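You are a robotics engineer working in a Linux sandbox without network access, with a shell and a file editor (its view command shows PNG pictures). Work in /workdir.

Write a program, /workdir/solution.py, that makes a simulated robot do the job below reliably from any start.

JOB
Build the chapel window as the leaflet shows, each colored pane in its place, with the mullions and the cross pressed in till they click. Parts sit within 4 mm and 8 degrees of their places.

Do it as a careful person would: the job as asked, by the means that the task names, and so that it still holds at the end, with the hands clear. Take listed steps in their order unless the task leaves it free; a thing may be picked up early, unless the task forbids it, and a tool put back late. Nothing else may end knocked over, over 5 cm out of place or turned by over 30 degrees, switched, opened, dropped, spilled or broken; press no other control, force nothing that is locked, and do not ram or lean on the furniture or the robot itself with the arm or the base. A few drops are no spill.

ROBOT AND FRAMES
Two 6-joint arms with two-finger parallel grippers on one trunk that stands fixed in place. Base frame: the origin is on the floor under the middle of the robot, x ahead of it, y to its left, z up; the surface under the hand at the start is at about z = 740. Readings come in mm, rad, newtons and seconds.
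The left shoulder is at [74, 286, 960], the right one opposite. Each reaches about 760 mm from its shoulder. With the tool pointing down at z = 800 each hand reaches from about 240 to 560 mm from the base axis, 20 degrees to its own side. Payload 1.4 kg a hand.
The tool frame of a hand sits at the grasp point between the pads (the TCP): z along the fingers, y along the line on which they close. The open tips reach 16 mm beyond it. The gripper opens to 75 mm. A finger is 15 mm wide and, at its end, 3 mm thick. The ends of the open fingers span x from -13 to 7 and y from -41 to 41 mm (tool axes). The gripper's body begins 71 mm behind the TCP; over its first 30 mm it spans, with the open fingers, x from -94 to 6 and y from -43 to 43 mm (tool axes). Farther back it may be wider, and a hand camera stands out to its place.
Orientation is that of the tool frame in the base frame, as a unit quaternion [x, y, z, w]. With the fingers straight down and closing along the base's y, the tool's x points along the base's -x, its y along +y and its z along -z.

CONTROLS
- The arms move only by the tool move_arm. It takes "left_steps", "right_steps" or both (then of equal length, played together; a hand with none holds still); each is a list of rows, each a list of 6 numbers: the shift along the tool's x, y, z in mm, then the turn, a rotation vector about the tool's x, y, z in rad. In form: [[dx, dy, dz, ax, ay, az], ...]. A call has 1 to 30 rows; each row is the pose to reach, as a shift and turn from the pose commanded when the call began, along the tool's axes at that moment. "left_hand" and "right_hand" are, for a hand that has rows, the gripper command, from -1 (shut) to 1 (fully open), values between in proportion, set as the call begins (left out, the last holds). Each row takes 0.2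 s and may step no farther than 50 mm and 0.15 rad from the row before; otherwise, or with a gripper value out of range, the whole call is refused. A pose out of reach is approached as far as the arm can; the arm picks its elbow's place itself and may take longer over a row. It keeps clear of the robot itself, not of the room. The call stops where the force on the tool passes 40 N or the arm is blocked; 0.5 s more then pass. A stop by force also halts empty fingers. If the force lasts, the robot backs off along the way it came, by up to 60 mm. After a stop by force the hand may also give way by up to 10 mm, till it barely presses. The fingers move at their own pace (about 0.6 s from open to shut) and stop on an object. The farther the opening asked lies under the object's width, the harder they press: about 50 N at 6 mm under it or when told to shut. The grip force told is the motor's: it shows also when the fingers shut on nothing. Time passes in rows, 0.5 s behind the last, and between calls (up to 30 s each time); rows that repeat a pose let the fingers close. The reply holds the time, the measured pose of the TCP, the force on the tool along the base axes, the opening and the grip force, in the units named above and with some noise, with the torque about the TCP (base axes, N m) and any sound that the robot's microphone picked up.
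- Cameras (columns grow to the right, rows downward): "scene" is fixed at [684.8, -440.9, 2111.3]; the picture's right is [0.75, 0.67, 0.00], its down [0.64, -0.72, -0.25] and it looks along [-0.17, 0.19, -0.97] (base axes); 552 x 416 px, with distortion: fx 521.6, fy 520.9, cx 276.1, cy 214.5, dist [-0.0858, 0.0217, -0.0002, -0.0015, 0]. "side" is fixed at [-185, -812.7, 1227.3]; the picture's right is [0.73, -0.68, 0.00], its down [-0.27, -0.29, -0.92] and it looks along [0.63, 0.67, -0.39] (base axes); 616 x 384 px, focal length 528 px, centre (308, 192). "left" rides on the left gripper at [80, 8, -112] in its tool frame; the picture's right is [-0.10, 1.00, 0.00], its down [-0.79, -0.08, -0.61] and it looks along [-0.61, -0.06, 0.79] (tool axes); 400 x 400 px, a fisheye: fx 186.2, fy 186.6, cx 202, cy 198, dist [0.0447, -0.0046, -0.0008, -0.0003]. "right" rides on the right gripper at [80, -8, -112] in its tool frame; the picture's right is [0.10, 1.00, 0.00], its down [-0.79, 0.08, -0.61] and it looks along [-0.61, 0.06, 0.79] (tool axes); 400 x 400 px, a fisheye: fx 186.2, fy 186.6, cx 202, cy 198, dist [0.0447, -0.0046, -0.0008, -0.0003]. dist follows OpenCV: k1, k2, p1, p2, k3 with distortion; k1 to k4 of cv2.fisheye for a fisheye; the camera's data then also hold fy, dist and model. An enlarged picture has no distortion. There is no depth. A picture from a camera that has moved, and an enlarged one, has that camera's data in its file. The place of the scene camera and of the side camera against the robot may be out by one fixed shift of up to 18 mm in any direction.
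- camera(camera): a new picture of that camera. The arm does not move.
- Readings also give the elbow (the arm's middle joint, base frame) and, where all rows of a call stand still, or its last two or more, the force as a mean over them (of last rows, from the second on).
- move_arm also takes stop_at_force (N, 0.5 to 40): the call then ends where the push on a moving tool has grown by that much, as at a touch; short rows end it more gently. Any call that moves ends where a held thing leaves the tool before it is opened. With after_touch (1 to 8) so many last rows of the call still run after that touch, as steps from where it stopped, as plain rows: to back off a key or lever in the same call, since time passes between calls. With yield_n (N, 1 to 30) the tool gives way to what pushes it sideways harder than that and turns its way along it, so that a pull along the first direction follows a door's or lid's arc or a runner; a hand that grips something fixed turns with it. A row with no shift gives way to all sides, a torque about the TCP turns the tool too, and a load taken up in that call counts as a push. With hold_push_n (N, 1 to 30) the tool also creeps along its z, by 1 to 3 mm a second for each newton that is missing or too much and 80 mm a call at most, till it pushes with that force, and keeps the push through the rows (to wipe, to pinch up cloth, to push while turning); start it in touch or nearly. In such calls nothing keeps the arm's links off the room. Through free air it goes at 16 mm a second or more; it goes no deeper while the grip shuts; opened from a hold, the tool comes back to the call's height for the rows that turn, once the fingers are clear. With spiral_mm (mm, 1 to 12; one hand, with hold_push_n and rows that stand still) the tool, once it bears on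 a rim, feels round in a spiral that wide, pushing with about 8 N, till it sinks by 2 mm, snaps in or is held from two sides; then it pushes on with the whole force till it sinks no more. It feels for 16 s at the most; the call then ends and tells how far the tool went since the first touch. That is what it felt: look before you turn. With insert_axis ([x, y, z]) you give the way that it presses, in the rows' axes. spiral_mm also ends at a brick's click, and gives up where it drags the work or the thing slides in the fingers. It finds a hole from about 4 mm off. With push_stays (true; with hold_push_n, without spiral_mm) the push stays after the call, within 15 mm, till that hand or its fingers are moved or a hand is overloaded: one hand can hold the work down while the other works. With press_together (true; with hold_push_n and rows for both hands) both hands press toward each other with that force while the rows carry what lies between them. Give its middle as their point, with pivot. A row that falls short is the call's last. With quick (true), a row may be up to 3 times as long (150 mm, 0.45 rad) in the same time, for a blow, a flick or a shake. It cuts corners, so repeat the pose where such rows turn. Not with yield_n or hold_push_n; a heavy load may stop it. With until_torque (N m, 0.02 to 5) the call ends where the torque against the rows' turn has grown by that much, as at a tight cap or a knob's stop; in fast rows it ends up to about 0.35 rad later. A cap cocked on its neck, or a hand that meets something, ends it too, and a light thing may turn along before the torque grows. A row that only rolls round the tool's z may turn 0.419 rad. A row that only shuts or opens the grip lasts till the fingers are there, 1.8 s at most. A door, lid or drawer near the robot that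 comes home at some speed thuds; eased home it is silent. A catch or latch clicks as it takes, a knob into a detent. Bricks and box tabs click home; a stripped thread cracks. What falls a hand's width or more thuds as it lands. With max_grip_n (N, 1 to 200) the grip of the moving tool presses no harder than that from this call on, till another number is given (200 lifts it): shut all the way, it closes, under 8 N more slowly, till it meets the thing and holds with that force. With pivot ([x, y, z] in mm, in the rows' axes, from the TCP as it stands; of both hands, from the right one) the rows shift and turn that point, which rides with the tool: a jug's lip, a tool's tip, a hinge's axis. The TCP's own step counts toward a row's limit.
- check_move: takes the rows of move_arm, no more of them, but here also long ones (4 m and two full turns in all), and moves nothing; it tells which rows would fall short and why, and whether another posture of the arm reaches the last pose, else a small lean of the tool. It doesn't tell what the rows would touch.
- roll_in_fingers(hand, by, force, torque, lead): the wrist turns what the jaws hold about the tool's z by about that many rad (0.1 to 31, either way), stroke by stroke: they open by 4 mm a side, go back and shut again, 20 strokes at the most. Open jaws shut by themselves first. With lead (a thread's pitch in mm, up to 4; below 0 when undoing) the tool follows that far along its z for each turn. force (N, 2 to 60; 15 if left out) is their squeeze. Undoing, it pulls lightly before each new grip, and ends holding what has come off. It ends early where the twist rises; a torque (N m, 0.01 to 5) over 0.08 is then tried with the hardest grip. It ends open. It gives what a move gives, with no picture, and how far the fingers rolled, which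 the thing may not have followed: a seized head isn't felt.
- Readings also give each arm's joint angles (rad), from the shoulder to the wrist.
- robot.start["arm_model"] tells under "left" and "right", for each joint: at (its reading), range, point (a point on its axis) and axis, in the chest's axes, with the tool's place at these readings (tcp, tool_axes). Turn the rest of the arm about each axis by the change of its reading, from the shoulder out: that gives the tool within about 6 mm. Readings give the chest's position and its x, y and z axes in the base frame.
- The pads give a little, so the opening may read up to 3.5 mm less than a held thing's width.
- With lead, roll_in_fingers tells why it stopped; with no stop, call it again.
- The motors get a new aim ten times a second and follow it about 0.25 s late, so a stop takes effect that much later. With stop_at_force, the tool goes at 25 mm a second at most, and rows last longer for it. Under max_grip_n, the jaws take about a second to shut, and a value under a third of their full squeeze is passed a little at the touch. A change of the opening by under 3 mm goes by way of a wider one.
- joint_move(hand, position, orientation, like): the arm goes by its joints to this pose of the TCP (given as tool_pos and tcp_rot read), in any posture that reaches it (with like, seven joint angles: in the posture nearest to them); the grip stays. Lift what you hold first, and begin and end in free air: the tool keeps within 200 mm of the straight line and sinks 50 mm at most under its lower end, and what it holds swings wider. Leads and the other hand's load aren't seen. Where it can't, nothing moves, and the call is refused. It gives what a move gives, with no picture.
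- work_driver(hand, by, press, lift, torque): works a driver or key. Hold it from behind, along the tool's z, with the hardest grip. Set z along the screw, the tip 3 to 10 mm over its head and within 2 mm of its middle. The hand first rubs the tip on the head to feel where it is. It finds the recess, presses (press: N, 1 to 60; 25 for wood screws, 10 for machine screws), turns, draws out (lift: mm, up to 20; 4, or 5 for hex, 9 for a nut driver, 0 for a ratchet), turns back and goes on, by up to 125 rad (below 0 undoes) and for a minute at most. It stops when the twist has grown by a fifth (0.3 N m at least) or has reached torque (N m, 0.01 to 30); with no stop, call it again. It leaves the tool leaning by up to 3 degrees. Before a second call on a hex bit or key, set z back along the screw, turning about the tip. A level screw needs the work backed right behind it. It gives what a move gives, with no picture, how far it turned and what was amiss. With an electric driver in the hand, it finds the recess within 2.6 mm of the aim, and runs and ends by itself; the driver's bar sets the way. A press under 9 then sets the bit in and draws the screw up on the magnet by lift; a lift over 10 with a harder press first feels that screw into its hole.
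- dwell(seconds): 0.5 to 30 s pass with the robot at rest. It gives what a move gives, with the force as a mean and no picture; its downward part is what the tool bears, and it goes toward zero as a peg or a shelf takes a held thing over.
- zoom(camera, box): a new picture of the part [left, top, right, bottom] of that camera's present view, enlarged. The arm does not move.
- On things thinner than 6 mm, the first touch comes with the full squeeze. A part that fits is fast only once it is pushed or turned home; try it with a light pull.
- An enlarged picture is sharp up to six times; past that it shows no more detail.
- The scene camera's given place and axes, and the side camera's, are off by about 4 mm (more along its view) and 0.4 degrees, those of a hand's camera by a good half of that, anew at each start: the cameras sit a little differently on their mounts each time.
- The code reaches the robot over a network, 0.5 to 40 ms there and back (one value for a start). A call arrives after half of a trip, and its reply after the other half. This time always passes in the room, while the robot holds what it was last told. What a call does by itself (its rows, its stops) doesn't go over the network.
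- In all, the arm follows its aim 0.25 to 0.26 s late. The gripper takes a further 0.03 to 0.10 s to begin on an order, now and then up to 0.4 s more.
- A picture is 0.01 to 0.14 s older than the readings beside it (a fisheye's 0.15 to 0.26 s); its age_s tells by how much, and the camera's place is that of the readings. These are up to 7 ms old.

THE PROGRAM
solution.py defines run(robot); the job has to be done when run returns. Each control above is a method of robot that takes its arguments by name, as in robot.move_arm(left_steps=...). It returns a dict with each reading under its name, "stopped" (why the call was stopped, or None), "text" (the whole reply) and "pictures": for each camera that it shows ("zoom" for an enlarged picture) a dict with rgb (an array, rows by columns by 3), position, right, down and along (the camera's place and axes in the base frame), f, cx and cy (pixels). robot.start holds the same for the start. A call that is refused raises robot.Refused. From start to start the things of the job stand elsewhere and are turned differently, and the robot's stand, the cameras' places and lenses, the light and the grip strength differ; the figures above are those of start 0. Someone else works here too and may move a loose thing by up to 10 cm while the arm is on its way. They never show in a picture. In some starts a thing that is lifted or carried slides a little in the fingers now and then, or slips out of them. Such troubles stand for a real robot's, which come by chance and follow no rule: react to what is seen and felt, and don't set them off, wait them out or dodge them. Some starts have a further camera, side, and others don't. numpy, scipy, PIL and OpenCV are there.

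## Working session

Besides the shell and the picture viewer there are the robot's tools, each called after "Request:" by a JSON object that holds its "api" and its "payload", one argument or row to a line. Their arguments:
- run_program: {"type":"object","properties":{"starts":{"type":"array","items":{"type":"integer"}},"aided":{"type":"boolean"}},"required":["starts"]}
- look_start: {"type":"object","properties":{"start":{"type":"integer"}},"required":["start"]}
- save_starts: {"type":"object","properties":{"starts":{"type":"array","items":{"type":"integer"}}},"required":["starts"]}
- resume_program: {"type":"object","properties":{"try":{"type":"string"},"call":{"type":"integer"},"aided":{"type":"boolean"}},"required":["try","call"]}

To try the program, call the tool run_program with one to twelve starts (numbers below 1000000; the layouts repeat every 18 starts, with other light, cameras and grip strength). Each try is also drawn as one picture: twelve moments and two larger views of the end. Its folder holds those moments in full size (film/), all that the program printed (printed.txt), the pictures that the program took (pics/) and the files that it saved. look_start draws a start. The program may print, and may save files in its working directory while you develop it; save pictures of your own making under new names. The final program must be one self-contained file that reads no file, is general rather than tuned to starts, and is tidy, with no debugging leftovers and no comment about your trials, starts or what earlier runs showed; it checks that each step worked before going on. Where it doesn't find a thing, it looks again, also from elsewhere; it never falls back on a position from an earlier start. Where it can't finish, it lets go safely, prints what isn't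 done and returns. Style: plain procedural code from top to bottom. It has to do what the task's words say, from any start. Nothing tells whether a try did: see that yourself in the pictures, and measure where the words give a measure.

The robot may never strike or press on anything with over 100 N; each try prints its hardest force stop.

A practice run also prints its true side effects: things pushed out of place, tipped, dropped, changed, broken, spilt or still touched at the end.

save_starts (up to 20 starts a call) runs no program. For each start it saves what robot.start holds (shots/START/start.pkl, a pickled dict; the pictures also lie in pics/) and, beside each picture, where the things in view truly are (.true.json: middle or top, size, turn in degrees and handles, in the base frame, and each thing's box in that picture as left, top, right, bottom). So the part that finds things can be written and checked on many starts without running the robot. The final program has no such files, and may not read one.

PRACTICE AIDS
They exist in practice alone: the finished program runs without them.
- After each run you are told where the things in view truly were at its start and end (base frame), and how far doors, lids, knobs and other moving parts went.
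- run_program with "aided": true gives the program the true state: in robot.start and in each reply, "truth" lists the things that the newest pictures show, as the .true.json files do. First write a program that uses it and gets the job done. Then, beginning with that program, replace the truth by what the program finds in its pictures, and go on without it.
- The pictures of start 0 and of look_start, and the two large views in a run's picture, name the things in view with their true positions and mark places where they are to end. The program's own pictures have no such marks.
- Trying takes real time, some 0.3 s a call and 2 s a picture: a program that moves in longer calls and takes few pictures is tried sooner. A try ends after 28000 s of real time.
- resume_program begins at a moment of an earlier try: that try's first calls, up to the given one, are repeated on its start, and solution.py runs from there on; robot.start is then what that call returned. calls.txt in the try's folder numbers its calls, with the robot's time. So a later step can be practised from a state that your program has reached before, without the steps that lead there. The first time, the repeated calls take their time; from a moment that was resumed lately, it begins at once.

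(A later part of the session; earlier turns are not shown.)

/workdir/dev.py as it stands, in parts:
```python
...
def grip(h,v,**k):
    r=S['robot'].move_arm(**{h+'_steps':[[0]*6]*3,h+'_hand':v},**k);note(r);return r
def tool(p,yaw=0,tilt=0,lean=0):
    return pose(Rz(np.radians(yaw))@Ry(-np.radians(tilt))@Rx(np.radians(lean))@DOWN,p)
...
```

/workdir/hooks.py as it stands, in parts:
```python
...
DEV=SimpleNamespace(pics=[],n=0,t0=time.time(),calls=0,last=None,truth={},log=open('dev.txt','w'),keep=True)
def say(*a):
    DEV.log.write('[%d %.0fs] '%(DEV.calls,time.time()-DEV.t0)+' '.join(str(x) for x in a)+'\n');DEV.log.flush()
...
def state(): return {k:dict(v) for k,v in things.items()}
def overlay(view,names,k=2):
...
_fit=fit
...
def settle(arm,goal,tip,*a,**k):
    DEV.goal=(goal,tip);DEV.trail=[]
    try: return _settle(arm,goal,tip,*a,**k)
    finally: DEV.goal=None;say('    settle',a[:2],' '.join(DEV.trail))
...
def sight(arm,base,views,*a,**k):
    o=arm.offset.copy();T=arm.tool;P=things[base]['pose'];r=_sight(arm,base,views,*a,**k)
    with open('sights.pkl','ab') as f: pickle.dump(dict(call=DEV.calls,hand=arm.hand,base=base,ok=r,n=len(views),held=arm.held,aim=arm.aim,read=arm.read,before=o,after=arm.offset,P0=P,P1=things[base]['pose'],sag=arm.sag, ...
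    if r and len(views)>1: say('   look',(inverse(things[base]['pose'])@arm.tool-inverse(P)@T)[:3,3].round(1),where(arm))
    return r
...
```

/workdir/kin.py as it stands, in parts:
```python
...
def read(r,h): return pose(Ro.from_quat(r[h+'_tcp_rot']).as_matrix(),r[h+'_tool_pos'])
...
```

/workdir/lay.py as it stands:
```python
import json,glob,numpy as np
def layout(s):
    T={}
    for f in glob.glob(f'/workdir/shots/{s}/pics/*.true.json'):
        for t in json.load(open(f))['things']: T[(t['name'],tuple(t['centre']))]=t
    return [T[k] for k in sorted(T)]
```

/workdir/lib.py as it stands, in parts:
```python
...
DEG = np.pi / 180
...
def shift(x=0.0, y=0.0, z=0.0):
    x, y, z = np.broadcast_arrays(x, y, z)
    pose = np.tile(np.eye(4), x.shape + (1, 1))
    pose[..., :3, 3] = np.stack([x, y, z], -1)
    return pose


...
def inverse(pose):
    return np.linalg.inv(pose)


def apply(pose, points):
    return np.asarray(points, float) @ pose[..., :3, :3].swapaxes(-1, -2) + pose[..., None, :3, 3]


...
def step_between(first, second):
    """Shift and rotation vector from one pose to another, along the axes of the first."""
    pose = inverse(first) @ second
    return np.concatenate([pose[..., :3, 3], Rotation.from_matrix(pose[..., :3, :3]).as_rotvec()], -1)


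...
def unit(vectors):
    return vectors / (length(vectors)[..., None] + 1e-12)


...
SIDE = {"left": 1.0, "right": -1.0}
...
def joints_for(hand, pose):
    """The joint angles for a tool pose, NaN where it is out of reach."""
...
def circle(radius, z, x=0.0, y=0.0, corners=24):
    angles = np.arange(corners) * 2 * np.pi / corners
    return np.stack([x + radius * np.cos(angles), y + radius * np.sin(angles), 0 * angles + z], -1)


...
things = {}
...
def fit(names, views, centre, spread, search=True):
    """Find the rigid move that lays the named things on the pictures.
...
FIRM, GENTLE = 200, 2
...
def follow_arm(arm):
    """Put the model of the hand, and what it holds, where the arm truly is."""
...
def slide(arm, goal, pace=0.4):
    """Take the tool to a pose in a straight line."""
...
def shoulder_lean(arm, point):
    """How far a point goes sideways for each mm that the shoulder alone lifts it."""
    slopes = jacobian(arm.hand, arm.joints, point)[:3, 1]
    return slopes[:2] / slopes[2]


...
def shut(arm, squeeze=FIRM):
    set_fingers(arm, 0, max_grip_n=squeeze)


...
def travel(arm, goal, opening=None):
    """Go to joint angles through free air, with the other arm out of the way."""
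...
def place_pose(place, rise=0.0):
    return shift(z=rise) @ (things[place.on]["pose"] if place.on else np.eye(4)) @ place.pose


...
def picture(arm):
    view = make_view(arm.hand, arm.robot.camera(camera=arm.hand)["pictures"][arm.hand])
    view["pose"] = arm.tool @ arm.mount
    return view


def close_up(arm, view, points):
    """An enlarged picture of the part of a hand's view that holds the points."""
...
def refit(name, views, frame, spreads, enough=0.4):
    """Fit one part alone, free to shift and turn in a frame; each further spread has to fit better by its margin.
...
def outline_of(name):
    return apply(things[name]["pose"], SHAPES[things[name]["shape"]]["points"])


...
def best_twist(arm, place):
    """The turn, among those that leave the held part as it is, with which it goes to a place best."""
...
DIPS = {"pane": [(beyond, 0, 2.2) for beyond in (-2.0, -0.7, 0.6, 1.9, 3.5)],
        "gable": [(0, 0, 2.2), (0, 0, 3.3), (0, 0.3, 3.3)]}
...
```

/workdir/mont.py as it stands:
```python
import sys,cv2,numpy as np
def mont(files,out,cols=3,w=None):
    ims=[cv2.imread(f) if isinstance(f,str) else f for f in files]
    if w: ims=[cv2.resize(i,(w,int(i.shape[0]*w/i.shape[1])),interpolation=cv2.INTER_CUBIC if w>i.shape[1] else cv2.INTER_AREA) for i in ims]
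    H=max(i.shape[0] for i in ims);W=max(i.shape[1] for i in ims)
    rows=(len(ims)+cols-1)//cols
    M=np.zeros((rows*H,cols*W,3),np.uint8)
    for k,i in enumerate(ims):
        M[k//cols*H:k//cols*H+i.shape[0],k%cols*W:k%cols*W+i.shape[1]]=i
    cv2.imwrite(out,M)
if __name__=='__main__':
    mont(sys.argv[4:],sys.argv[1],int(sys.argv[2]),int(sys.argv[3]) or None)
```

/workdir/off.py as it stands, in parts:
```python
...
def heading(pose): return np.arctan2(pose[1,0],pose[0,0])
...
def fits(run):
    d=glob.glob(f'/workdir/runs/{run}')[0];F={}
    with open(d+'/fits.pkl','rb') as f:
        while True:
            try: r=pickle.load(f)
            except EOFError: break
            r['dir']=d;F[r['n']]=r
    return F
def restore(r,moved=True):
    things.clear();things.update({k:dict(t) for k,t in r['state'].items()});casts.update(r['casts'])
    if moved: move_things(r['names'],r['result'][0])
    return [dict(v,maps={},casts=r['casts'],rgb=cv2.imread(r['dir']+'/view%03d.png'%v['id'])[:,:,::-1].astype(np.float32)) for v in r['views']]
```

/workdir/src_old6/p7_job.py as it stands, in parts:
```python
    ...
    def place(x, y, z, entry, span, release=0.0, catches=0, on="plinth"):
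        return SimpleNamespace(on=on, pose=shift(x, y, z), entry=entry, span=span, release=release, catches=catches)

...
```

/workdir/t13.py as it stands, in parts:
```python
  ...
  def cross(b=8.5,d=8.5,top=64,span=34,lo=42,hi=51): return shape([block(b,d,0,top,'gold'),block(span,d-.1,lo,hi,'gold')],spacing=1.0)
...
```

View /workdir/v/a.png

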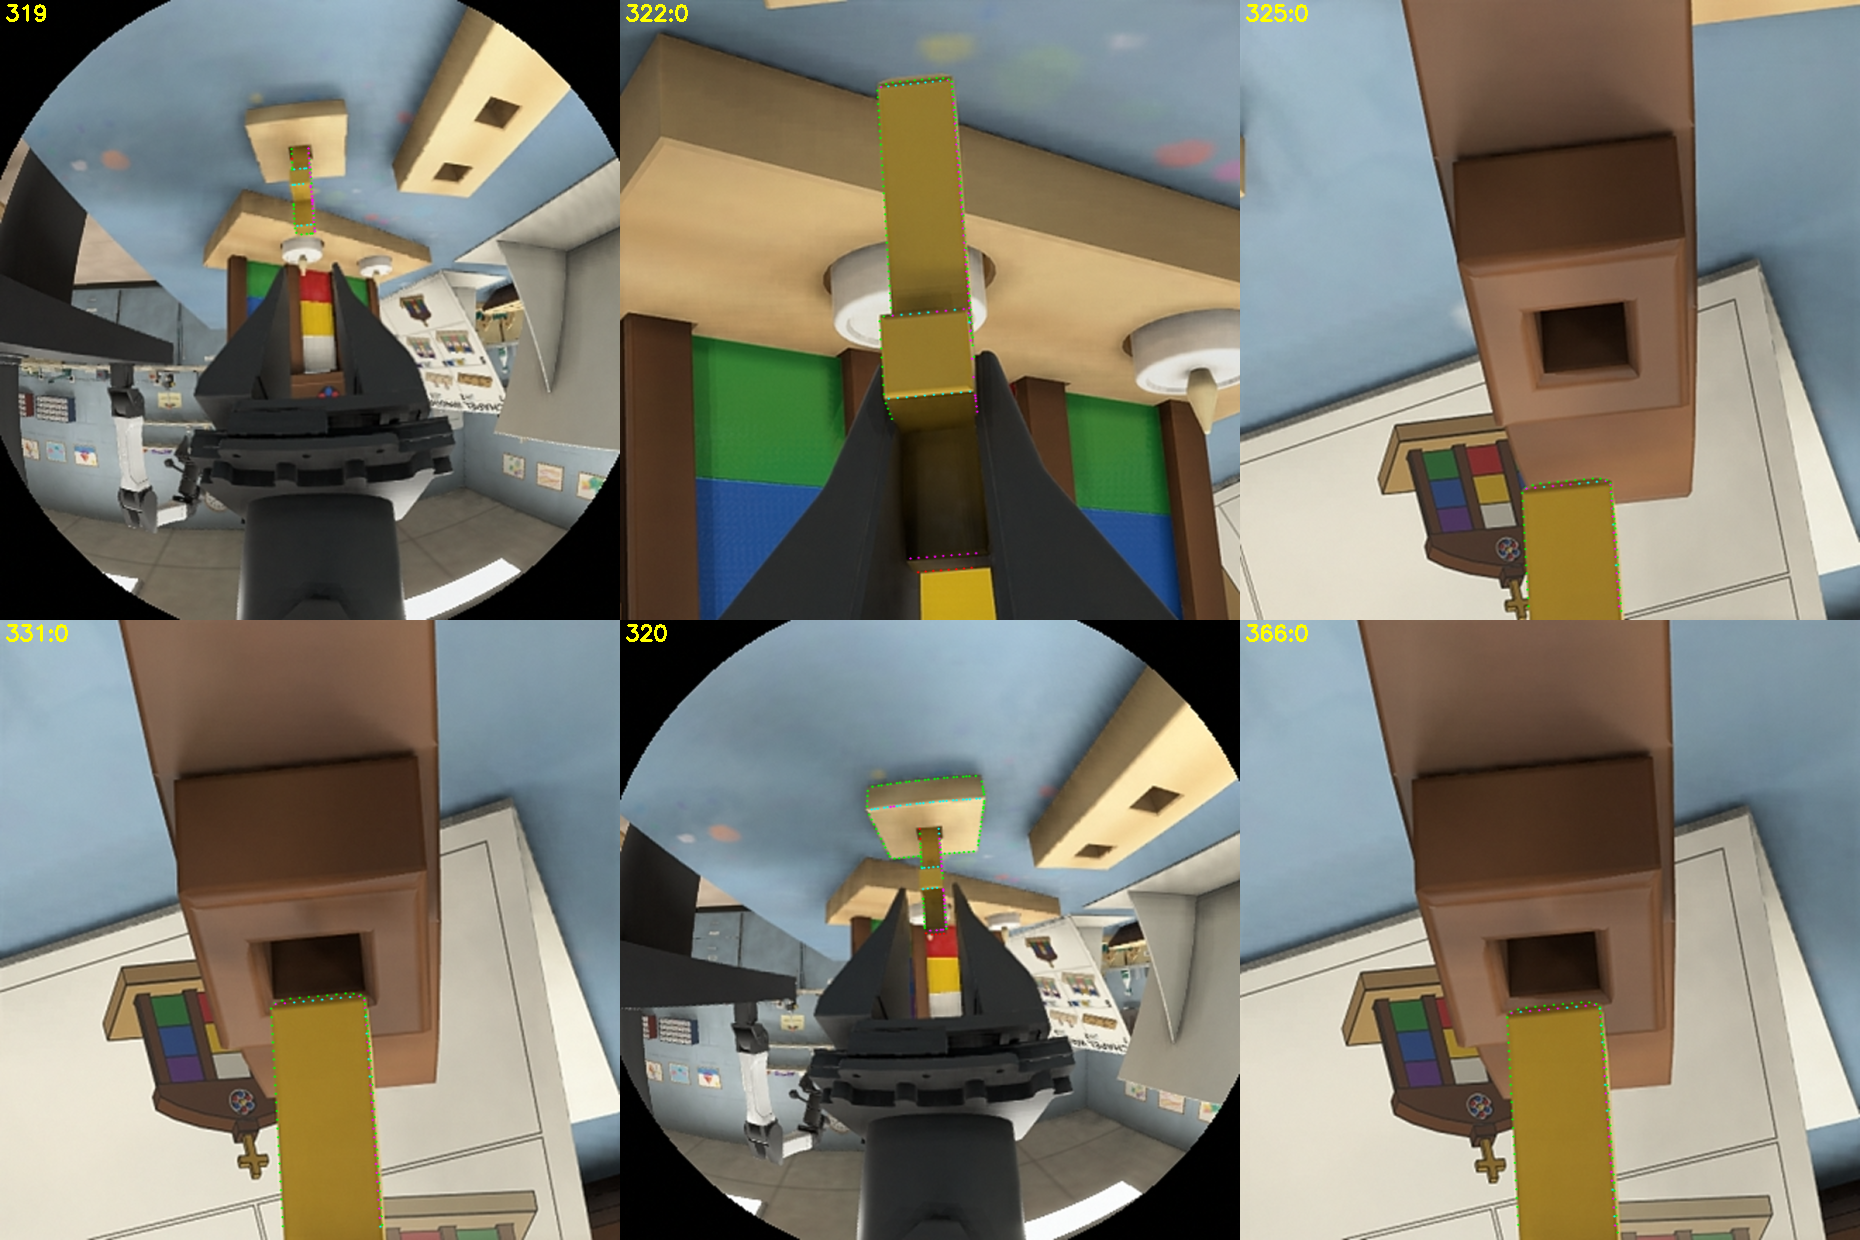

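```bash
cd /workdir; cat hooks.py; cat build.py
```

```text
# ---- development hooks
import pickle,time,sys,os
np.set_printoptions(precision=2,suppress=True,linewidth=220)
DEV=SimpleNamespace(pics=[],n=0,t0=time.time(),calls=0,last=None,truth={},log=open('dev.txt','w'),keep=True)
def say(*a):
    DEV.log.write('[%d %.0fs] '%(DEV.calls,time.time()-DEV.t0)+' '.join(str(x) for x in a)+'\n');DEV.log.flush()
def heading(pose): return np.arctan2(pose[1,0],pose[0,0])
def state(): return {k:dict(v) for k,v in things.items()}
def overlay(view,names,k=2):
    im=cv2.resize(view['rgb'].astype(np.uint8)[:,:,::-1],None,fx=k,fy=k,interpolation=cv2.INTER_CUBIC)
    e=visible_edges(view,names,900)
    if len(e['at']):
        u=project(view,e['at']);o,c=edge_offsets(view,e,u,2)
        for p,oo,cc,cr,sc in zip(u,o,c,e['crease'],e['scale']):
            good=cc>.3 and abs(oo)<.4+2*np.hypot(.3,.15*sc)
            cv2.circle(im,tuple(int(round(((x+.5)*k-.5)*8)) for x in p),7,((255,255,0) if good else (255,0,255)) if cr else ((0,255,0) if good else (0,0,255)),-1,cv2.LINE_AA,3)
    return im
_fit=fit
def fit(names,views,centre,spread,search=True):
    st=state();r=_fit(names,views,centre,spread,search);DEV.n+=1
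    tw=step_between(shift(*centre),r[0]@shift(*centre))
    say('  fit#%d'%DEV.n,names[0],len(views),'found %.2f'%r[1],'move',tw[:3].round(1),(tw[3:]/DEG).round(1))
    vs=[]
    for v in views:
        if 'id' not in v:
            v['id']=len(DEV.pics);DEV.pics.append(1);cv2.imwrite('view%03d.png'%v['id'],v['rgb'].astype(np.uint8)[:,:,::-1])
        vs.append({k:x for k,x in v.items() if k not in('rgb','maps')})
    with open('fits.pkl','ab') as f: pickle.dump(dict(n=DEV.n,names=names,views=vs,centre=centre,spread=spread,state=st,casts=dict(casts),result=r),f)
    return r
class Spy:
    def __init__(s,robot): s.r=robot;s.start=robot.start;s.Refused=robot.Refused
    def __getattr__(s,k):
        def f(**a):
            DEV.calls+=1;r=getattr(s.r,k)(**a)
            for t in r.get('truth') or []: DEV.truth.setdefault(t['name'],[]).append(t)
            if k=='camera': DEV.seen=r.get('truth')
            if r.get('heard') or r.get('stopped'): say('   !!',k,r.get('heard'),r.get('stopped'))
            for key in r:
                if 'out of reach' in key: say('   !!',key,r[key])
            DEV.last=r;return r
        return f
def checkpoint():
    A={h:{a:b for a,b in vars(x).items() if a!='robot'} for h,x in arms.items()}
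    pickle.dump((state(),vars(belief),A,dict(casts),DEV.calls,[p.part for p in STEPS]),open('ck%04d.pkl'%DEV.calls,'wb'))
def resume(robot,path):
    st,b,A,c,DEV.calls,parts=pickle.load(open(path,'rb'));things.update(st);vars(belief).update(b);casts.update(c)
    for h in A: arms[h]=SimpleNamespace(robot=robot,**A[h])
    for p,n in zip(STEPS,parts): p.part=n
_settle=settle;_drive=drive
def settle(arm,goal,tip,*a,**k):
    DEV.goal=(goal,tip);DEV.trail=[]
    try: return _settle(arm,goal,tip,*a,**k)
    finally: DEV.goal=None;say('    settle',a[:2],' '.join(DEV.trail))
def drive(arm,*a,**k):
    _drive(arm,*a,**k)
    if getattr(DEV,'goal',None):
        g,t=DEV.goal;d=apply(arm.tool,[t])[0]-apply(g,[t])[0]
        DEV.trail.append('(%.1f %.1f %.1f|%.1f)'%(*d,length(step_between(g,arm.tool)[3:])/DEG))
def tell(robot,cam='scene',keys=('mull','gable')):
    r=robot.camera(camera=cam)
    return ' | '.join('%s %s z%.0f-%.0f y%.0f t%d'%(t['name'][-12:],np.round(t['centre']).astype(int).tolist(),*t['foot_top_z'],t['yaw'],t['tilt']) for t in r.get('truth') or [] if any(k in t['name'] for k in keys))
def wrap(name,before=None,after=None):
    f=globals()[name]
    def g(*a,**k):
        if before: before(*a,**k)
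        r=f(*a,**k)
        if after: after(r,*a,**k)
        return r
    globals()[name]=g
def where(arm):
    if not arm.held or not getattr(DEV,'place',None): return ''
    d=inverse(place_pose(DEV.place,DEV.place.entry))@things[arm.held]['pose']
    return '%s tilt %.1f F%s'%(d[:3,3].round(1),np.arccos(min(1,abs(d[2,2])))/DEG,arm.force)
def snapshot(tag):
    for cam in ('scene','left','right'):
        p=DEV.robot.r.camera(camera=cam)['pictures'][cam];DEV.calls+=1;cv2.imwrite('tr_%s_%s.png'%(tag,cam),p['rgb'][:,:,::-1])
wrap('take_step',lambda *a,**k:checkpoint())
wrap('grab',lambda m:say('=====',m.name,things[m.name]['shape'],'->',m.place.on or m.place.pose[:2,3].round(),m.arm.hand,m.grip[1],'tilt %.0f'%(np.arccos(-m.grasp[2,2])/DEG),'cost %.2f'%m.cost),
     lambda r,m:say('closed',m.arm.opening,step_between(m.grasp,inverse(m.arm.grip))[:3]))
wrap('put',lambda arm,p:setattr(DEV,'place',p),lambda r,arm,p:(setattr(DEV,'place',None),say('PUT',p.part,'latched',belief.latched)))
wrap('leave',lambda arm,p:setattr(DEV,'place',p),lambda r,arm,p:(setattr(DEV,'place',None),say('PUT table latched',belief.latched)))
wrap('dip',lambda arm,*a:say('over',where(arm)),lambda r,arm,*a:say('dip',a[2],where(arm)))
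wrap('let_go',lambda arm,*a:say('let go',where(arm)))
wrap('press_home',None,lambda r,arm,c:say('pressed',where(arm),arm.force,belief.latched,'of',c))
wrap('is_seated',None,lambda r,arm,n:say('seated',n,r))
wrap('confirm',None,lambda r,b:say('confirm',b,r,things[b]['pose'][:3,3].round(),'%.0f'%(heading(things[b]['pose'])/DEG)))
_sight=sight
def sight(arm,base,views,*a,**k):
    o=arm.offset.copy();T=arm.tool;P=things[base]['pose'];r=_sight(arm,base,views,*a,**k)
    with open('sights.pkl','ab') as f: pickle.dump(dict(call=DEV.calls,hand=arm.hand,base=base,ok=r,n=len(views),held=arm.held,aim=arm.aim,read=arm.read,before=o,after=arm.offset,P0=P,P1=things[base]['pose'],sag=arm.sag,truth=getattr(DEV,'seen',None),fit=DEV.n,eye=views[0]['pose'],part=dict(things[arm.held]) if arm.held else None),f)
    if r and len(views)>1: say('   look',(inverse(things[base]['pose'])@arm.tool-inverse(P)@T)[:3,3].round(1),where(arm))
    return r
wrap('loosest_mullion',None,lambda r:say('loosest',r.part,[(p.part[-1],(top_of(p.part)-apply(place_pose(p),[(0,0,149)])[0]).round(1)) for p in MULLION_STEPS if p.part],tell(DEV.robot,keys=('mull',))))
wrap('locate',None,lambda r,n,p,s:say('locate',n,p.round(),r,middle_of(n).round(),things[n]['pose'][2,:3]))
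def _trouble(t):
    say('TROUBLE',t,'| missing',t.missing,[(a.held,a.opening) for a in arms.values()]);snapshot('%04d'%DEV.calls)
    say('   truth',tell(DEV.robot,keys=('pane','mull','gable','light','plinth','cross')))
wrap('recover',_trouble)
_run=run;_wake=wake;FROM=None
def wake(robot):
    if FROM: resume(robot,'/workdir/runs/%s/ck%04d.pkl'%FROM)
    else: _wake(robot)
def run(robot):
    import traceback
    DEV.robot=Spy(robot)
    try: _run(DEV.robot)
    except BaseException: say(traceback.format_exc())
    say('END latched',belief.latched,'filled',sum(bool(p.part) for p in STEPS),'t',DEV.last.get('t'))
    pickle.dump({'state':state(),'truth':{k:v[-6:] for k,v in DEV.truth.items()}},open('end.pkl','wb'))
import glob,sys
def text(): return ''.join(open(f).read() for f in sorted(glob.glob('/workdir/src/p*.py')))
if __name__=='__main__':
    open('/workdir/lib.py','w').write(text())
    if len(sys.argv)>1:
        open('/workdir/solution.py','w').write(text()+''.join('\n\n'+open(f).read() for f in sys.argv[1:] if f!='final'))
```

```bash
cd /workdir; cat > x37.py <<'E'
FROM=('036_start82',701)
_dip0=dip
def dip(arm,point,drop,push):
    _dip0(arm,point,drop,push)
    v=picture(arm);foot=things['cross']['pose'][:3,3]
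    z=close_up(arm,v,np.array([foot,foot+[0,0,5]]));DEV.k=getattr(DEV,'k',0)+1
    cv2.imwrite('c%d_p.png'%DEV.k,z['rgb'].astype(np.uint8)[:,:,::-1]);cv2.imwrite('c%d_o.png'%DEV.k,overlay(z,['cross','gable']))
    pickle.dump((state(),[{k:x for k,x in w.items() if k!='maps'} for w in (v,z)],dict(casts)),open('c%d.pkl'%DEV.k,'wb'))
    if DEV.k>=5: raise SystemExit
DIPS['cross']=[(0,0.8,2.2),(0,2.0,2.2),(0,3.0,2.2),(0,4.5,2.2),(0,6,2.2)]
E
python3 build.py hooks.py x37.py; cd /tmp && python3 -c "import sys;sys.path.insert(0,'/workdir');import solution"
```

```text
(no output)
```

Request:
{"api": "resume_program", "payload": {
  "try": "036_start82",
  "call": 701,
  "aided": true
}}

```text
start 82: the program ran to its end; ended at 1486 s after 48 calls; force stops 0; side effects: none; picture: runs/037_start82/film.png
truly, at the start (base frame, mm): window plinth middle [501.0, 122.0, 752.0], turned -24.0 degrees; flameless tea light middle [658.0, 465.0, 758.0], turned 74.0 degrees; flameless tea light middle [391.0, 382.0, 758.0], turned -161.0 degrees; green pane middle [517.0, -257.0, 766.0], turned -86.0 degrees; red pane middle [436.0, -113.0, 766.0], turned -86.0 degrees; green pane middle [581.0, -177.0, 766.0], turned -86.0 degrees; blue pane middle [447.0, -262.0, 766.0], turned -86.0 degrees; yellow pane middle [576.0, -102.0, 766.0], turned -86.0 degrees; blue pane middle [506.0, -108.0, 766.0], turned -86.0 degrees; purple pane middle [587.0, -252.0, 766.0], turned -86.0 degrees; white pane middle [511.0, -182.0, 766.0], turned -86.0 degrees; purple pane middle [442.0, -188.0, 766.0], turned -86.0 degrees; window gable middle [308.0, 21.0, 775.0], turned -78.0 degrees; grooved mullion middle [531.0, 468.0, 820.0], turned -84.0 degrees; grooved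 mullion middle [537.0, 412.0, 820.0], turned -84.0 degrees; grooved mullion middle [542.0, 356.0, 820.0], turned -84.0 degrees
truly, at the end (base frame, mm): window plinth middle [501.0, 122.0, 752.0], turned -24.0 degrees; flameless tea light middle [559.0, 129.0, 776.0], turned 50.0 degrees; flameless tea light middle [467.0, 170.0, 776.0], turned 176.0 degrees; green pane middle [432.0, 122.0, 784.0], turned -24.0 degrees; red pane middle [490.0, 96.0, 784.0], turned -25.0 degrees; green pane middle [548.0, 71.0, 784.0], turned -24.0 degrees; blue pane middle [548.0, 71.0, 824.0], turned -24.0 degrees; yellow pane middle [490.0, 96.0, 824.0], turned -24.0 degrees; blue pane middle [432.0, 122.0, 824.0], turned -23.0 degrees; purple pane middle [549.0, 70.0, 864.0], turned -24.0 degrees; white pane middle [490.0, 97.0, 864.0], turned -24.0 degrees; purple pane middle [432.0, 122.0, 864.0], turned -24.0 degrees; window gable middle [491.0, 96.0, 921.0], turned -24.0 degrees; grooved mullion middle [578.0, 58.0, 823.0], turned -24.0 degrees; grooved mullion middle [402.0, 135.0, 823.0], turned -24.0 degrees; grooved mullion middle [461.0, 109.0, 823.0], turned -24.0 degrees
```

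```bash
cd /workdir; grep -v -E "settle|over " runs/037_start82/dev.txt | cut -c1-140 | tail -42; python3 -c "
import cv2,glob
from mont import mont
ims=[cv2.resize(cv2.imread(f),(620,620),interpolation=cv2.INTER_CUBIC) for k in (1,2,3) for f in glob.glob('runs/037_start82/c%d_[po].png'%k)]
mont(ims,'v/a.png',2 if len(ims)<5 else 3)"
```

```text
[701 1633s] ===== cross cross -> gable left 10 tilt 40 cost 0.42
[703 1641s]   fit#1 holder 1 found 0.97 move [-2.9 -2.2 -3.4] [-0.1  0.4 -0.3]
[703 1642s]   fit#2 cross 1 found 0.87 move [ 0.   0.1 -0. ] [-0.2 -0.2 -0.7]
[706 1648s]   fit#3 holder 1 found 0.96 move [ 0.2 -0.1  0.7] [ 0. -0. -0.]
[715 1670s] closed 9.2 [-0.16  0.    0.1 ]
[718 1678s]   fit#4 cross 2 found 0.92 move [-0.3 -0.1  0.1] [-0.   0.1 -0. ]
[718 1678s]   fit#5 cross 2 found 0.93 move [-0.1 -0.7  0. ] [-0.1  0.4 -0.8]
[718 1678s]   fit#6 cross 2 found 0.94 move [-0.1 -0.8 -0. ] [-0.   0.4 -0.8]
[722 1697s]   fit#7 cross 2 found 0.92 move [-0.1 -0.  -0.1] [ 0.  0. -0.]
[722 1697s]   fit#8 cross 2 found 0.91 move [ 0.4 -0.2 -0.3] [ 0.2  0.3 -0.5]
[722 1697s]   fit#9 cross 2 found 0.93 move [ 0.6 -0.3 -0.4] [ 0.2  0.3 -0.6]
[722 1698s]   fit#10 plinth 2 found 0.98 move [3.  1.7 3.7] [-0.3 -0.4  0.5]
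[722 1698s]    look [-0.1 -3.2 -3.7] [-3.7 -3.7 22.8] tilt 1.0 F[0.6 0.6 0.6]
[722 1698s]   fit#11 gable 2 found 0.99 move [-0.  -0.2  0.2] [-0.3 -0.1 -0. ]
[730 1727s]   fit#12 cross 2 found 0.96 move [ 0.  0. -0.] [-0.  0. -0.]
[730 1727s]   fit#13 cross 2 found 0.96 move [ 0.8 -0.3 -0.4] [ 0.2  0.4 -0.7]
[730 1727s]   fit#14 plinth 2 found 0.98 move [ 0.2 -0.5 -0.8] [ 0.   0.  -0.1]
[730 1727s]    look [-0.6  0.5  0.8] [-0.5  0.1  6.4] tilt 0.3 F[ 0.  -0.3  0. ]
[730 1727s]   fit#15 gable 2 found 0.98 move [-0.2  0.2  0.1] [ 0.1  0.1 -0. ]
[731 1735s] dip 0.8 [ 1.3  0.  -4.6] tilt 1.2 F[ 0.2 -0.4 -0.3]
[734 1746s] dip 2.0 [  1.2  -0.1 -11.3] tilt 2.0 F[ 3.2 -0.4  0.4]
[736 1748s] let go [  1.2  -0.1 -11.3] tilt 2.0 F[ 3.2 -0.4  0.4]
[739 1757s]   fit#16 plinth 1 found 0.90 move [-0.2  0.1  0.4] [ 0. -0. -0.]
[740 1758s]   fit#17 cross 2 found 0.74 move [ 0.5 -0.1 -0.3] [ 0.5 -0.2  1.4]
[740 1759s]   fit#18 cross 2 found 0.69 move [-0.5  0.3 -6.3] [ 0.6 -0.4 -2.8]
[740 1759s] seated cross True
[745 1769s]    !! move_arm snap None
[745 1769s] pressed  [-0.4 -0.6  1.5] 5 of 5
[746 1772s] PUT cross latched 5
[749 1781s] END latched 5 filled 17 t 1485.6
```

View /workdir/v/a.png

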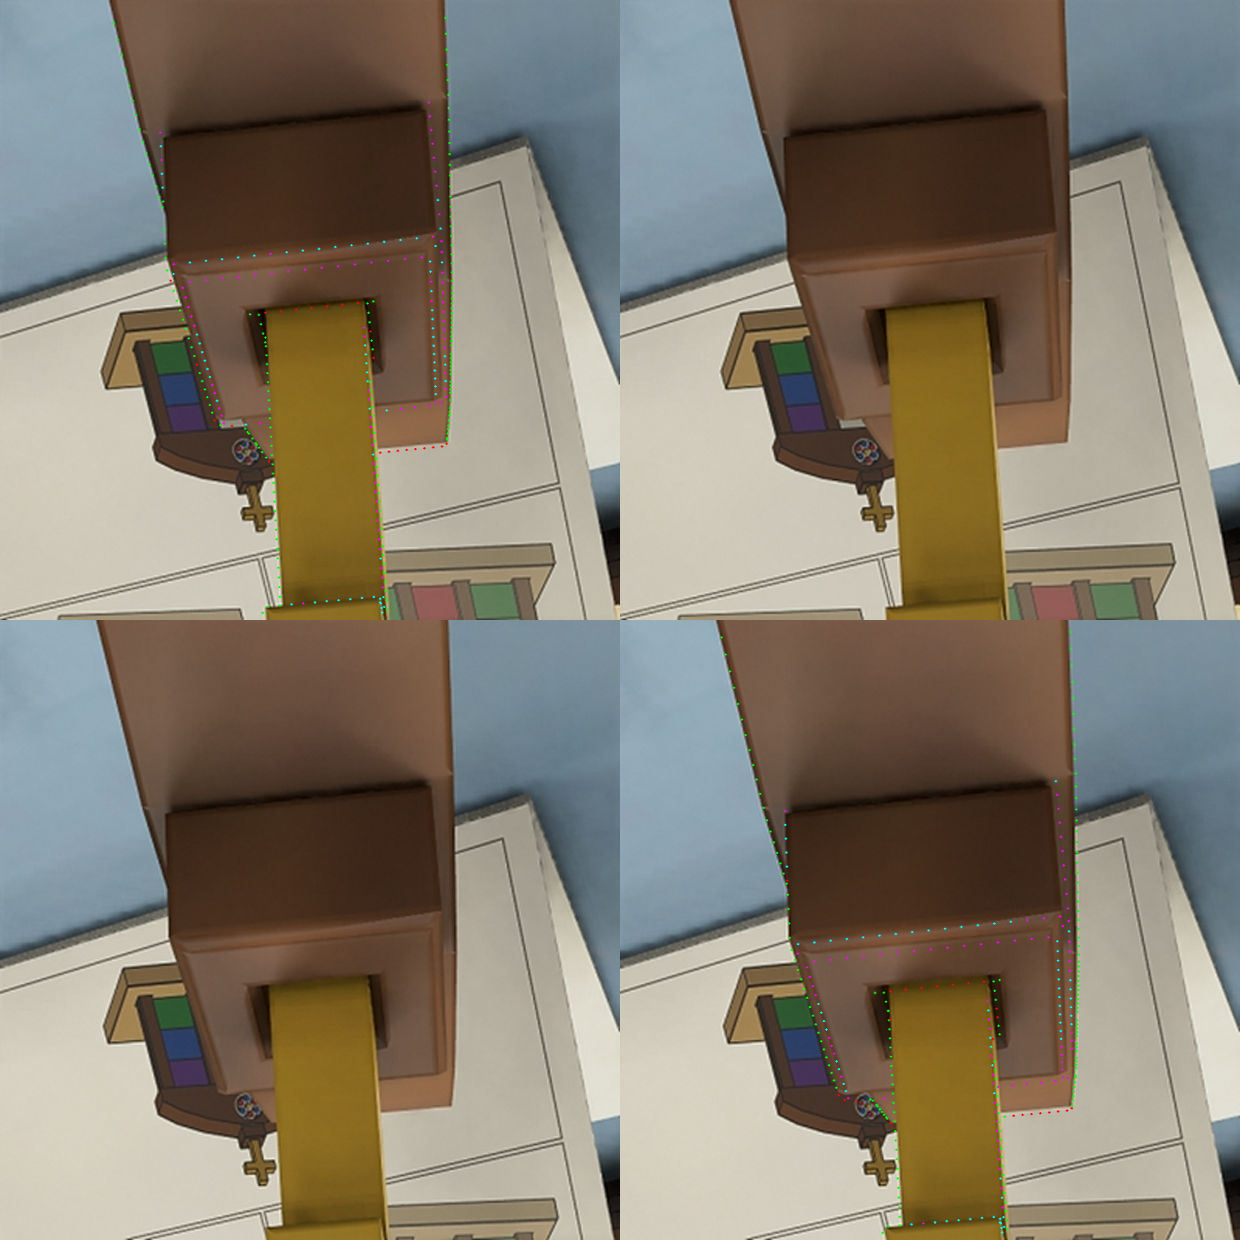

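```bash
cd /workdir; awk '/===== cross.*gable/{n++} n==1' runs/036_start70/dev.txt | grep -v -E "settle|over " | cut -c1-130 | head -44; cat > t68.py <<'E'
exec(open('off.py').read())
for run in sys.argv[1:]:
    F=fits(run);out=[]
    for n,r in F.items():
        if r['names']==['gable'] and len(r['views'])==2 and 'cross' in r['state'] and r['state']['cross']['base'] in SIDE:
            V=restore(r);c=things['cross']['pose'];g=things['gable']['pose']
            ax=np.kron(np.eye(2),c[:3,:3]);foot=c[:3,3]
            m,f,S=fit(['cross'],V[::-1],foot+[0,0,20],ax*[3,3,3,.03,.05,.08]);d=inverse(g)@m@c
            s=step_between(c,m@c)
            out.append('%d f%.2f d%s rot%s yaw %.1f'%(n,f,s[:3].round(1),(s[3:]/DEG).round(1),(heading(d)/DEG+90)%180-90))
    print(run);print('\n'.join('   '+o for o in out[:4]))
E
python3 t68.py 036_start82 036_start70 036_start71 036_start87 036_start66 036_start67 036_start72
```

```text
[534 1427s] ===== cross cross -> gable right 10 tilt 56 cost 1.34
[540 1451s]   fit#266 holder 1 found 0.89 move [-2.4  5.   4.2] [ 0.6 -0.2  0.5]
[540 1451s]   fit#267 cross 1 found 0.80 move [-0.2  0.2  0. ] [-0.1  0.   0.4]
[544 1458s]   fit#268 holder 1 found 0.92 move [-0.4 -0.   0.8] [ 0.1 -0.   0.1]
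[550 1469s] closed 9.3 [-0.41  0.    0.34]
[553 1481s]   fit#269 cross 2 found 0.93 move [-0.2 -0.1 -0. ] [0. 0. 0.]
[553 1481s]   fit#270 cross 2 found 0.93 move [-0.2 -0.7 -0.6] [-0.1 -0.4  0.8]
[553 1481s]   fit#271 cross 2 found 0.93 move [-0.4 -0.  -0.1] [ 0.5 -0.   0.6]
[557 1496s]   fit#272 cross 2 found 0.92 move [-0.1 -0.  -0.1] [-0.  0.  0.]
[557 1496s]   fit#273 cross 2 found 0.95 move [-0.1 -0.5 -0.7] [-0.2  0.1  0.7]
[557 1496s]   fit#274 cross 2 found 0.95 move [-0.1 -0.4 -0.7] [-0.4  0.1  0.7]
[557 1497s]   fit#275 plinth 2 found 0.97 move [-1.2 -5.3 -3.3] [-0.3  0.6 -0.3]
[557 1497s]    look [-3.5 -1.6  3. ] [-2.8 -0.1 24.1] tilt 0.6 F[ 0.3  0.3 -0.6]
[557 1497s]   fit#276 gable 2 found 0.95 move [-0.2 -0.7  0.3] [-0.1  0.2  0.1]
[565 1519s]   fit#277 cross 2 found 0.96 move [-0. -0. -0.] [-0.  0.  0.]
[565 1519s]   fit#278 cross 2 found 0.96 move [ 0.  -0.4  0.1] [-0.2  0.   0.5]
[565 1519s]   fit#279 plinth 2 found 0.92 move [-0.5  0.5 -0.3] [ 0.  -0.   0.1]
[565 1519s]    look [0.3 0.5 0.3] [0.6 0.7 5.8] tilt 0.4 F[1.4 1.2 1.1]
[565 1519s]   fit#280 gable 2 found 0.91 move [ 0.  -0.3  0.1] [-0.1  0.   0.1]
[566 1524s] dip 0.8 [ 0.5  1.  -2.5] tilt 1.1 F[-6.6 -2.4 -1. ]
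[567 1530s] dip 2.0 [ 0.   0.9 -4. ] tilt 1.3 F[-3.6 -0.5  1.2]
[572 1544s]   fit#281 cross 2 found 0.77 move [-0.1  0.   0. ] [0. 0. 0.]
[572 1544s]   fit#282 cross 2 found 0.95 move [ 0.  -0.4  1.3] [-0.1  0.1  0.1]
[572 1545s]   fit#283 cross 2 found 0.94 move [ 0.1 -1.1  1.6] [-0.4  0.1  0.4]
[572 1545s]   fit#284 plinth 2 found 0.92 move [-0.6  0.5  0.1] [-0.  0.  0.]
[572 1545s]    look [ 0.6  0.5 -0.1] [0.6 0.2 6.1] tilt 0.5 F[3.5 0.5 0.5]
[572 1545s]   fit#285 gable 2 found 0.90 move [-0.1 -0.1  0. ] [-0.1  0.1  0. ]
[573 1552s] dip 0.8 [ 0.2  1.4 -2.6] tilt 1.0 F[-3.8 -0.2  0. ]
[574 1558s] dip 2.0 [-0.1  1.  -6.7] tilt 1.5 F[-3.2 -0.5  0.4]
[574 1558s] let go [-0.1  1.  -6.7] tilt 1.5 F[-3.2 -0.5  0.4]
[575 1561s]    !! move_arm thud, thud None
[577 1566s]   fit#286 plinth 1 found 0.71 move [ 0.8 -0.3  0.2] [-0.   0.  -0.1]
[578 1568s]   fit#287 cross 2 found 0.00 move [ 0.  -0.1 -0.8] [ 0.   0.4 -0.1]
[578 1568s]   fit#288 cross 2 found 0.00 move [-0.1  0.  -0.9] [-0.2  0.5 -0.1]
[583 1587s]   fit#289 plinth 1 found 0.74 move [-0.7 -1.6 -0.8] [-0.2  0.2 -0.1]
[584 1588s]   fit#290 cross 2 found 0.00 move [ 0.2 -0.4  1.2] [0.4 0.1 0.1]
[584 1588s]   fit#291 cross 2 found 0.01 move [ 0.2 -1.   1.1] [0.4 0.2 0.2]
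[586 1594s]   fit#292 plinth 1 found 0.76 move [1.4 1.2 2.2] [ 0.1 -0.2 -0.1]
[587 1596s]   fit#293 cross 2 found 0.00 move [ 0.2 -1.   0.8] [1.2 0.2 0. ]
[587 1596s]   fit#294 cross 2 found 0.00 move [-0.3 -1.1 -3.3] [ 2.  -0.4  0.3]
[590 1605s]   fit#295 plinth 1 found 0.74 move [-6.  -2.5 -4.1] [ 0.1  0.7 -0.4]
[591 1606s]   fit#296 cross 2 found 0.00 move [ 0.2  0.2 -0.6] [-0.3  0.7 -0. ]
[591 1607s]   fit#297 cross 2 found 0.00 move [-0.4 -0.1 -0.7] [-0.5  1.3 -0. ]
[591 1607s] seated cross False
036_start82
   327 f0.99 d[-0.9  0.  -0.8] rot[-0.3 -3.   0.6] yaw 0.2
   330 f0.95 d[ 2.2 -0.1  1.5] rot[-0.1 -1.3 -1. ] yaw -0.8
   333 f0.97 d[-1.3  0.1 -1.1] rot[-0.3 -3.3  0.9] yaw 1.1
   336 f0.99 d[-1.1  0.  -1. ] rot[-0.3 -3.2  0.7] yaw 1.0
036_start70
   276 f0.95 d[-1.2 -0.   0.4] rot[ 0.1 -0.1  1. ] yaw 2.0
   280 f0.96 d[-1.4 -0.1  0.5] rot[0.1 0.  1.2] yaw 0.9
   285 f0.96 d[-1.7  0.3  0.5] rot[0.1 1.1 5.1] yaw 5.0
   513 f0.87 d[ 0.  -0.1 -0. ] rot[ 0.4 -0.  -0. ] yaw -1.3
036_start71
   307 f0.85 d[-1.1 -0.   1.1] rot[ 0.3 -1.5 -1.8] yaw -0.9
   312 f0.90 d[ 0.4 -0.3  0.6] rot[ 0.3 -1.5 -5.3] yaw -5.2
036_start87
   348 f0.93 d[ 1.2 -0.   0.4] rot[-0.4 -0.5  1.2] yaw 2.1
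   353 f0.94 d[1.3 0.1 0.5] rot[-0.  -0.4  1.4] yaw 1.3
036_start66
   363 f0.93 d[-0.   0.2  0.4] rot[ 1.4 -0.  -0.3] yaw -0.3
   366 f0.99 d[-0.   0.   0.1] rot[ 0.8  0.  -0.1] yaw -0.1
036_start67
   311 f0.97 d[ 0.  -0.7  0.3] rot[-1.9 -0.2  0.1] yaw 0.2
   315 f0.97 d[ 0.  -0.   0.2] rot[-1.  -0.1  0. ] yaw -0.1
   319 f0.97 d[ 0.  -0.2  0.3] rot[-1.2 -0.1 -0. ] yaw -0.4
036_start72
   275 f0.95 d[ 0.4 -0.  -0.1] rot[-0.4 -0.3  7. ] yaw 7.2
   278 f0.97 d[ 0.1 -1.   0.1] rot[-1.  -0.2  0. ] yaw -0.2
```

```bash
cd /workdir; cat > x38.py <<'E'
FROM=('036_start82',701)
def put(arm, place):
    DEV.place=place
    name, twist = arm.held, best_twist(arm, place)
    goal=lambda rise: place_pose(place, rise) @ twist @ inverse(arm.grip)
    foot_now=lambda: things[name]['pose'][:3,3]
    height=lambda: foot_now()[2]-place_pose(place)[2,3]
    def look():
        view = picture(arm)
        mouth = apply(place_pose(place, place.entry), circle(place.span, 0, corners=8))
        views = [view, close_up(arm, view, np.vstack([mouth, foot_now()]))]
        sight(arm, "plinth", views)
        refit("gable", views, things["gable"]["pose"], {0: (1.2, 0.6, 0.3, 0.01, 0.002, 0.005)})
    def snap(tag):
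        v=picture(arm);z=close_up(arm,v,np.vstack([outline_of('cross'),foot_now()-[0,0,10]]))
        cv2.imwrite('c%s_p.png'%tag,z['rgb'].astype(np.uint8)[:,:,::-1]);cv2.imwrite('c%s_o.png'%tag,overlay(z,['cross','gable']))
        pickle.dump((state(),[{k:x for k,x in w.items() if k!='maps'} for w in (v,z)],dict(casts),arm.tool),open('c%s.pkl'%tag,'wb'))
        c=things['cross']['pose'];m,f,S=_fit(['cross'],[z,v],c[:3,3]+[0,0,48],np.kron(np.eye(2),c[:3,:3])*[1.5,.6,3,.005,.06,.005])
        s=step_between(c,m@c);say('  FREE',tag,'f %.2f'%f,s[:3].round(1),(s[3:]/DEG).round(1))
    travel(arm, joints_for(arm.hand, goal(place.entry + 25)))
    snap('firm');shut(arm, GENTLE);snap('gentle');look();G=arm.grip
    for k,(e,side) in enumerate([(2.5,0),(4.5,0),(-2.5,0),(0,1.2),(0,-1.2),(-4,0)]):
        arm.grip=G;follow_arm(arm);ray=unit(foot_now()-(arm.tool@arm.mount)[:3,3])
        arm.grip=inverse(arm.tool)@shift(*(e*ray+side*unit(np.cross(ray,[0,0,1]))))@things[name]['pose'];follow_arm(arm)
        say('##### error',e,side,'dz %.1f'%(e*ray[2]))
        slide(arm, goal(place.entry + 9))
        for count in range(3):
            lean=shoulder_lean(arm, foot_now())
            there=settle(arm, shift(*lean*8.5) @ goal(place.entry + 6), arm.grip[:3,3], 0.7, 0.012, lean)
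            if count and there: break
            look()
        for j,push in enumerate((0.8,2.0,3.5)):
            dip(arm, foot_now(), height()-5+min(0,e*ray[2])*0, push)
            if height()-e*ray[2]<5.5: break
        snap('%d_in'%k)
        slide(arm,shift(z=18)@arm.tool);snap('%d_out'%k)
    raise SystemExit
E
python3 build.py hooks.py x38.py; cd /tmp && python3 -c "import sys;sys.path.insert(0,'/workdir');import solution"
```

```text
(no output)
```

Request:
{"api": "resume_program", "payload": {
  "try": "036_start82",
  "call": 701
}}

```text
start 82: the program ran to its end; ended at 1613 s after 151 calls; force stops 0; side effects: cw cross is still touched; picture: runs/038_start82/film.png
truly, at the start (base frame, mm): window plinth middle [501.0, 122.0, 752.0], turned -24.0 degrees; flameless tea light middle [658.0, 465.0, 758.0], turned 74.0 degrees; flameless tea light middle [391.0, 382.0, 758.0], turned -161.0 degrees; green pane middle [517.0, -257.0, 766.0], turned -86.0 degrees; red pane middle [436.0, -113.0, 766.0], turned -86.0 degrees; green pane middle [581.0, -177.0, 766.0], turned -86.0 degrees; blue pane middle [447.0, -262.0, 766.0], turned -86.0 degrees; yellow pane middle [576.0, -102.0, 766.0], turned -86.0 degrees; blue pane middle [506.0, -108.0, 766.0], turned -86.0 degrees; purple pane middle [587.0, -252.0, 766.0], turned -86.0 degrees; white pane middle [511.0, -182.0, 766.0], turned -86.0 degrees; purple pane middle [442.0, -188.0, 766.0], turned -86.0 degrees; window gable middle [308.0, 21.0, 775.0], turned -78.0 degrees; grooved mullion middle [531.0, 468.0, 820.0], turned -84.0 degrees; grooved mullion middle [537.0, 412.0, 820.0], turned -84.0 degrees; grooved mullion middle [542.0, 356.0, 820.0], turned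 -84.0 degrees
truly, at the end (base frame, mm): window plinth middle [501.0, 122.0, 752.0], turned -24.0 degrees; flameless tea light middle [559.0, 129.0, 776.0], turned 50.0 degrees; flameless tea light middle [467.0, 170.0, 776.0], turned 176.0 degrees; green pane middle [432.0, 122.0, 784.0], turned -24.0 degrees; red pane middle [490.0, 96.0, 784.0], turned -25.0 degrees; green pane middle [548.0, 71.0, 784.0], turned -24.0 degrees; blue pane middle [549.0, 70.0, 824.0], turned -24.0 degrees; yellow pane middle [490.0, 96.0, 824.0], turned -24.0 degrees; blue pane middle [431.0, 122.0, 824.0], turned -24.0 degrees; purple pane middle [549.0, 70.0, 864.0], turned -24.0 degrees; white pane middle [490.0, 97.0, 864.0], turned -24.0 degrees; purple pane middle [431.0, 122.0, 864.0], turned -24.0 degrees; window gable middle [492.0, 101.0, 946.0], turned -22.0 degrees; grooved mullion middle [578.0, 58.0, 822.0], turned -24.0 degrees; grooved mullion middle [402.0, 135.0, 823.0], turned -24.0 degrees; grooved mullion middle [461.0, 109.0, 822.0], turned -24.0 degrees
```

```bash
cd /workdir; grep -E "#####|dip|FREE|!!|Trace|Error" runs/038_start82/dev.txt | cut -c1-120
```

```text
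[716 53s]   FREE firm f 0.99 [-2.5  0.2 -2.2] [-0.2 -1.7 -0.1]
[719 58s]   FREE gentle f 0.99 [-3.2  0.2 -2.5] [-0.2 -1.2 -0. ]
[721 61s] ##### error 2.5 0 dz -1.4
[738 111s] dip 0.8 [-0.4 -0.5 -3.9] tilt 1.3 F[-2.1  0.8 -0.1]
[739 115s] dip 2.0 [-0.5 -0.6 -4.1] tilt 1.3 F[-3.6  1.6  0.2]
[740 120s] dip 3.5 [-0.7 -0.6 -4.5] tilt 1.4 F[0.2 0.3 3.2]
[742 122s]   FREE 0_in f 0.99 [ 0.1  0.  -1. ] [-0.3 -2.6 -0.1]
[745 128s]   FREE 0_out f 0.99 [-1.2  0.1 -1.2] [-0.3 -2.1  0. ]
[745 128s] ##### error 4.5 0 dz -2.6
[754 149s] dip 0.8 [ 0.1 -0.6 -4.9] tilt 1.4 F[-1.7  0.   1.4]
[755 153s] dip 2.0 [-0.  -0.4 -5.2] tilt 1.5 F[-2.8  0.3  1.2]
[756 157s] dip 3.5 [-0.3  0.2 -5.4] tilt 1.5 F[ 1.  -0.4  4.7]
[758 160s]   FREE 1_in f 0.99 [ 1.1 -0.  -0.1] [-0.3 -2.6 -0. ]
[761 166s]   FREE 1_out f 0.99 [ 0.3 -0.  -0.1] [-0.3 -2.1  0.1]
[761 166s] ##### error -2.5 0 dz 1.5
[770 187s] dip 0.8 [ 0.   0.9 -7.9] tilt 1.9 F[ 0.6 -0.5 -0.7]
[772 189s]   FREE 2_in f 0.99 [-2.3  0.2 -3.5] [-0.3 -3.1 -0.3]
[775 196s]   FREE 2_out f 1.00 [-5.5  0.4 -3.9] [-0.2 -1.  -0. ]
[775 196s] ##### error 0 1.2 dz -0.0
[790 233s] dip 0.8 [ 0.1 -0.8 -3.1] tilt 1.3 F[ 0.2 -1.   1.1]
[791 240s] dip 2.0 [ 1.  -0.8 -4.7] tilt 1.3 F[0.2 0.1 1.5]
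[792 247s]    !! move_arm snap None
[792 247s] dip 3.5 [ -0.1  -0.8 -14.4] tilt 2.6 F[ 2.2 -1.1  2.9]
[794 249s]   FREE 3_in f 0.99 [-1.6 -1.  -2.4] [-0.2 -1.9 -0.3]
[795 256s]    !! move_arm pop, pop None
[797 258s]   FREE 3_out f 0.90 [-2.  -1.2 -2.6] [-0.4 -1.6 -0.2]
[797 258s] ##### error 0 -1.2 dz -0.0
[821 320s] dip 0.8 [-0.3 -0.8 -9.3] tilt 2.2 F[ 0.5  0.1 -1. ]
[823 322s]   FREE 4_in f 0.96 [-2.   1.1 -2.7] [-0.4 -1.4 -0.1]
[826 330s]   FREE 4_out f 0.68 [-1.8  1.2 -2.6] [-0.3 -1.4 -0.1]
[826 330s] ##### error -4 0 dz 2.4
[845 380s]    !! move_arm pop None
[845 380s] dip 0.8 [ 4.6 -1.9 -0.4] tilt 0.6 F[-0.8 -0.3 -0.4]
[846 384s] dip 2.0 [ 5.9 -2.  -0.4] tilt 0.5 F[-2.2  0.1  0.8]
[847 389s] dip 3.5 [ 6.9 -2.5 -1.1] tilt 0.4 F[-0.1 -0.4  4.8]
[849 391s]   FREE 5_in f 0.84 [-1.7  0.5 -3.3] [ 0.1 -3.3 -0.4]
[852 401s]   FREE 5_out f 0.80 [-8.   0.6  5.6] [ 0.1  7.1 -0.3]
[852 401s] Traceback (most recent call last):
```

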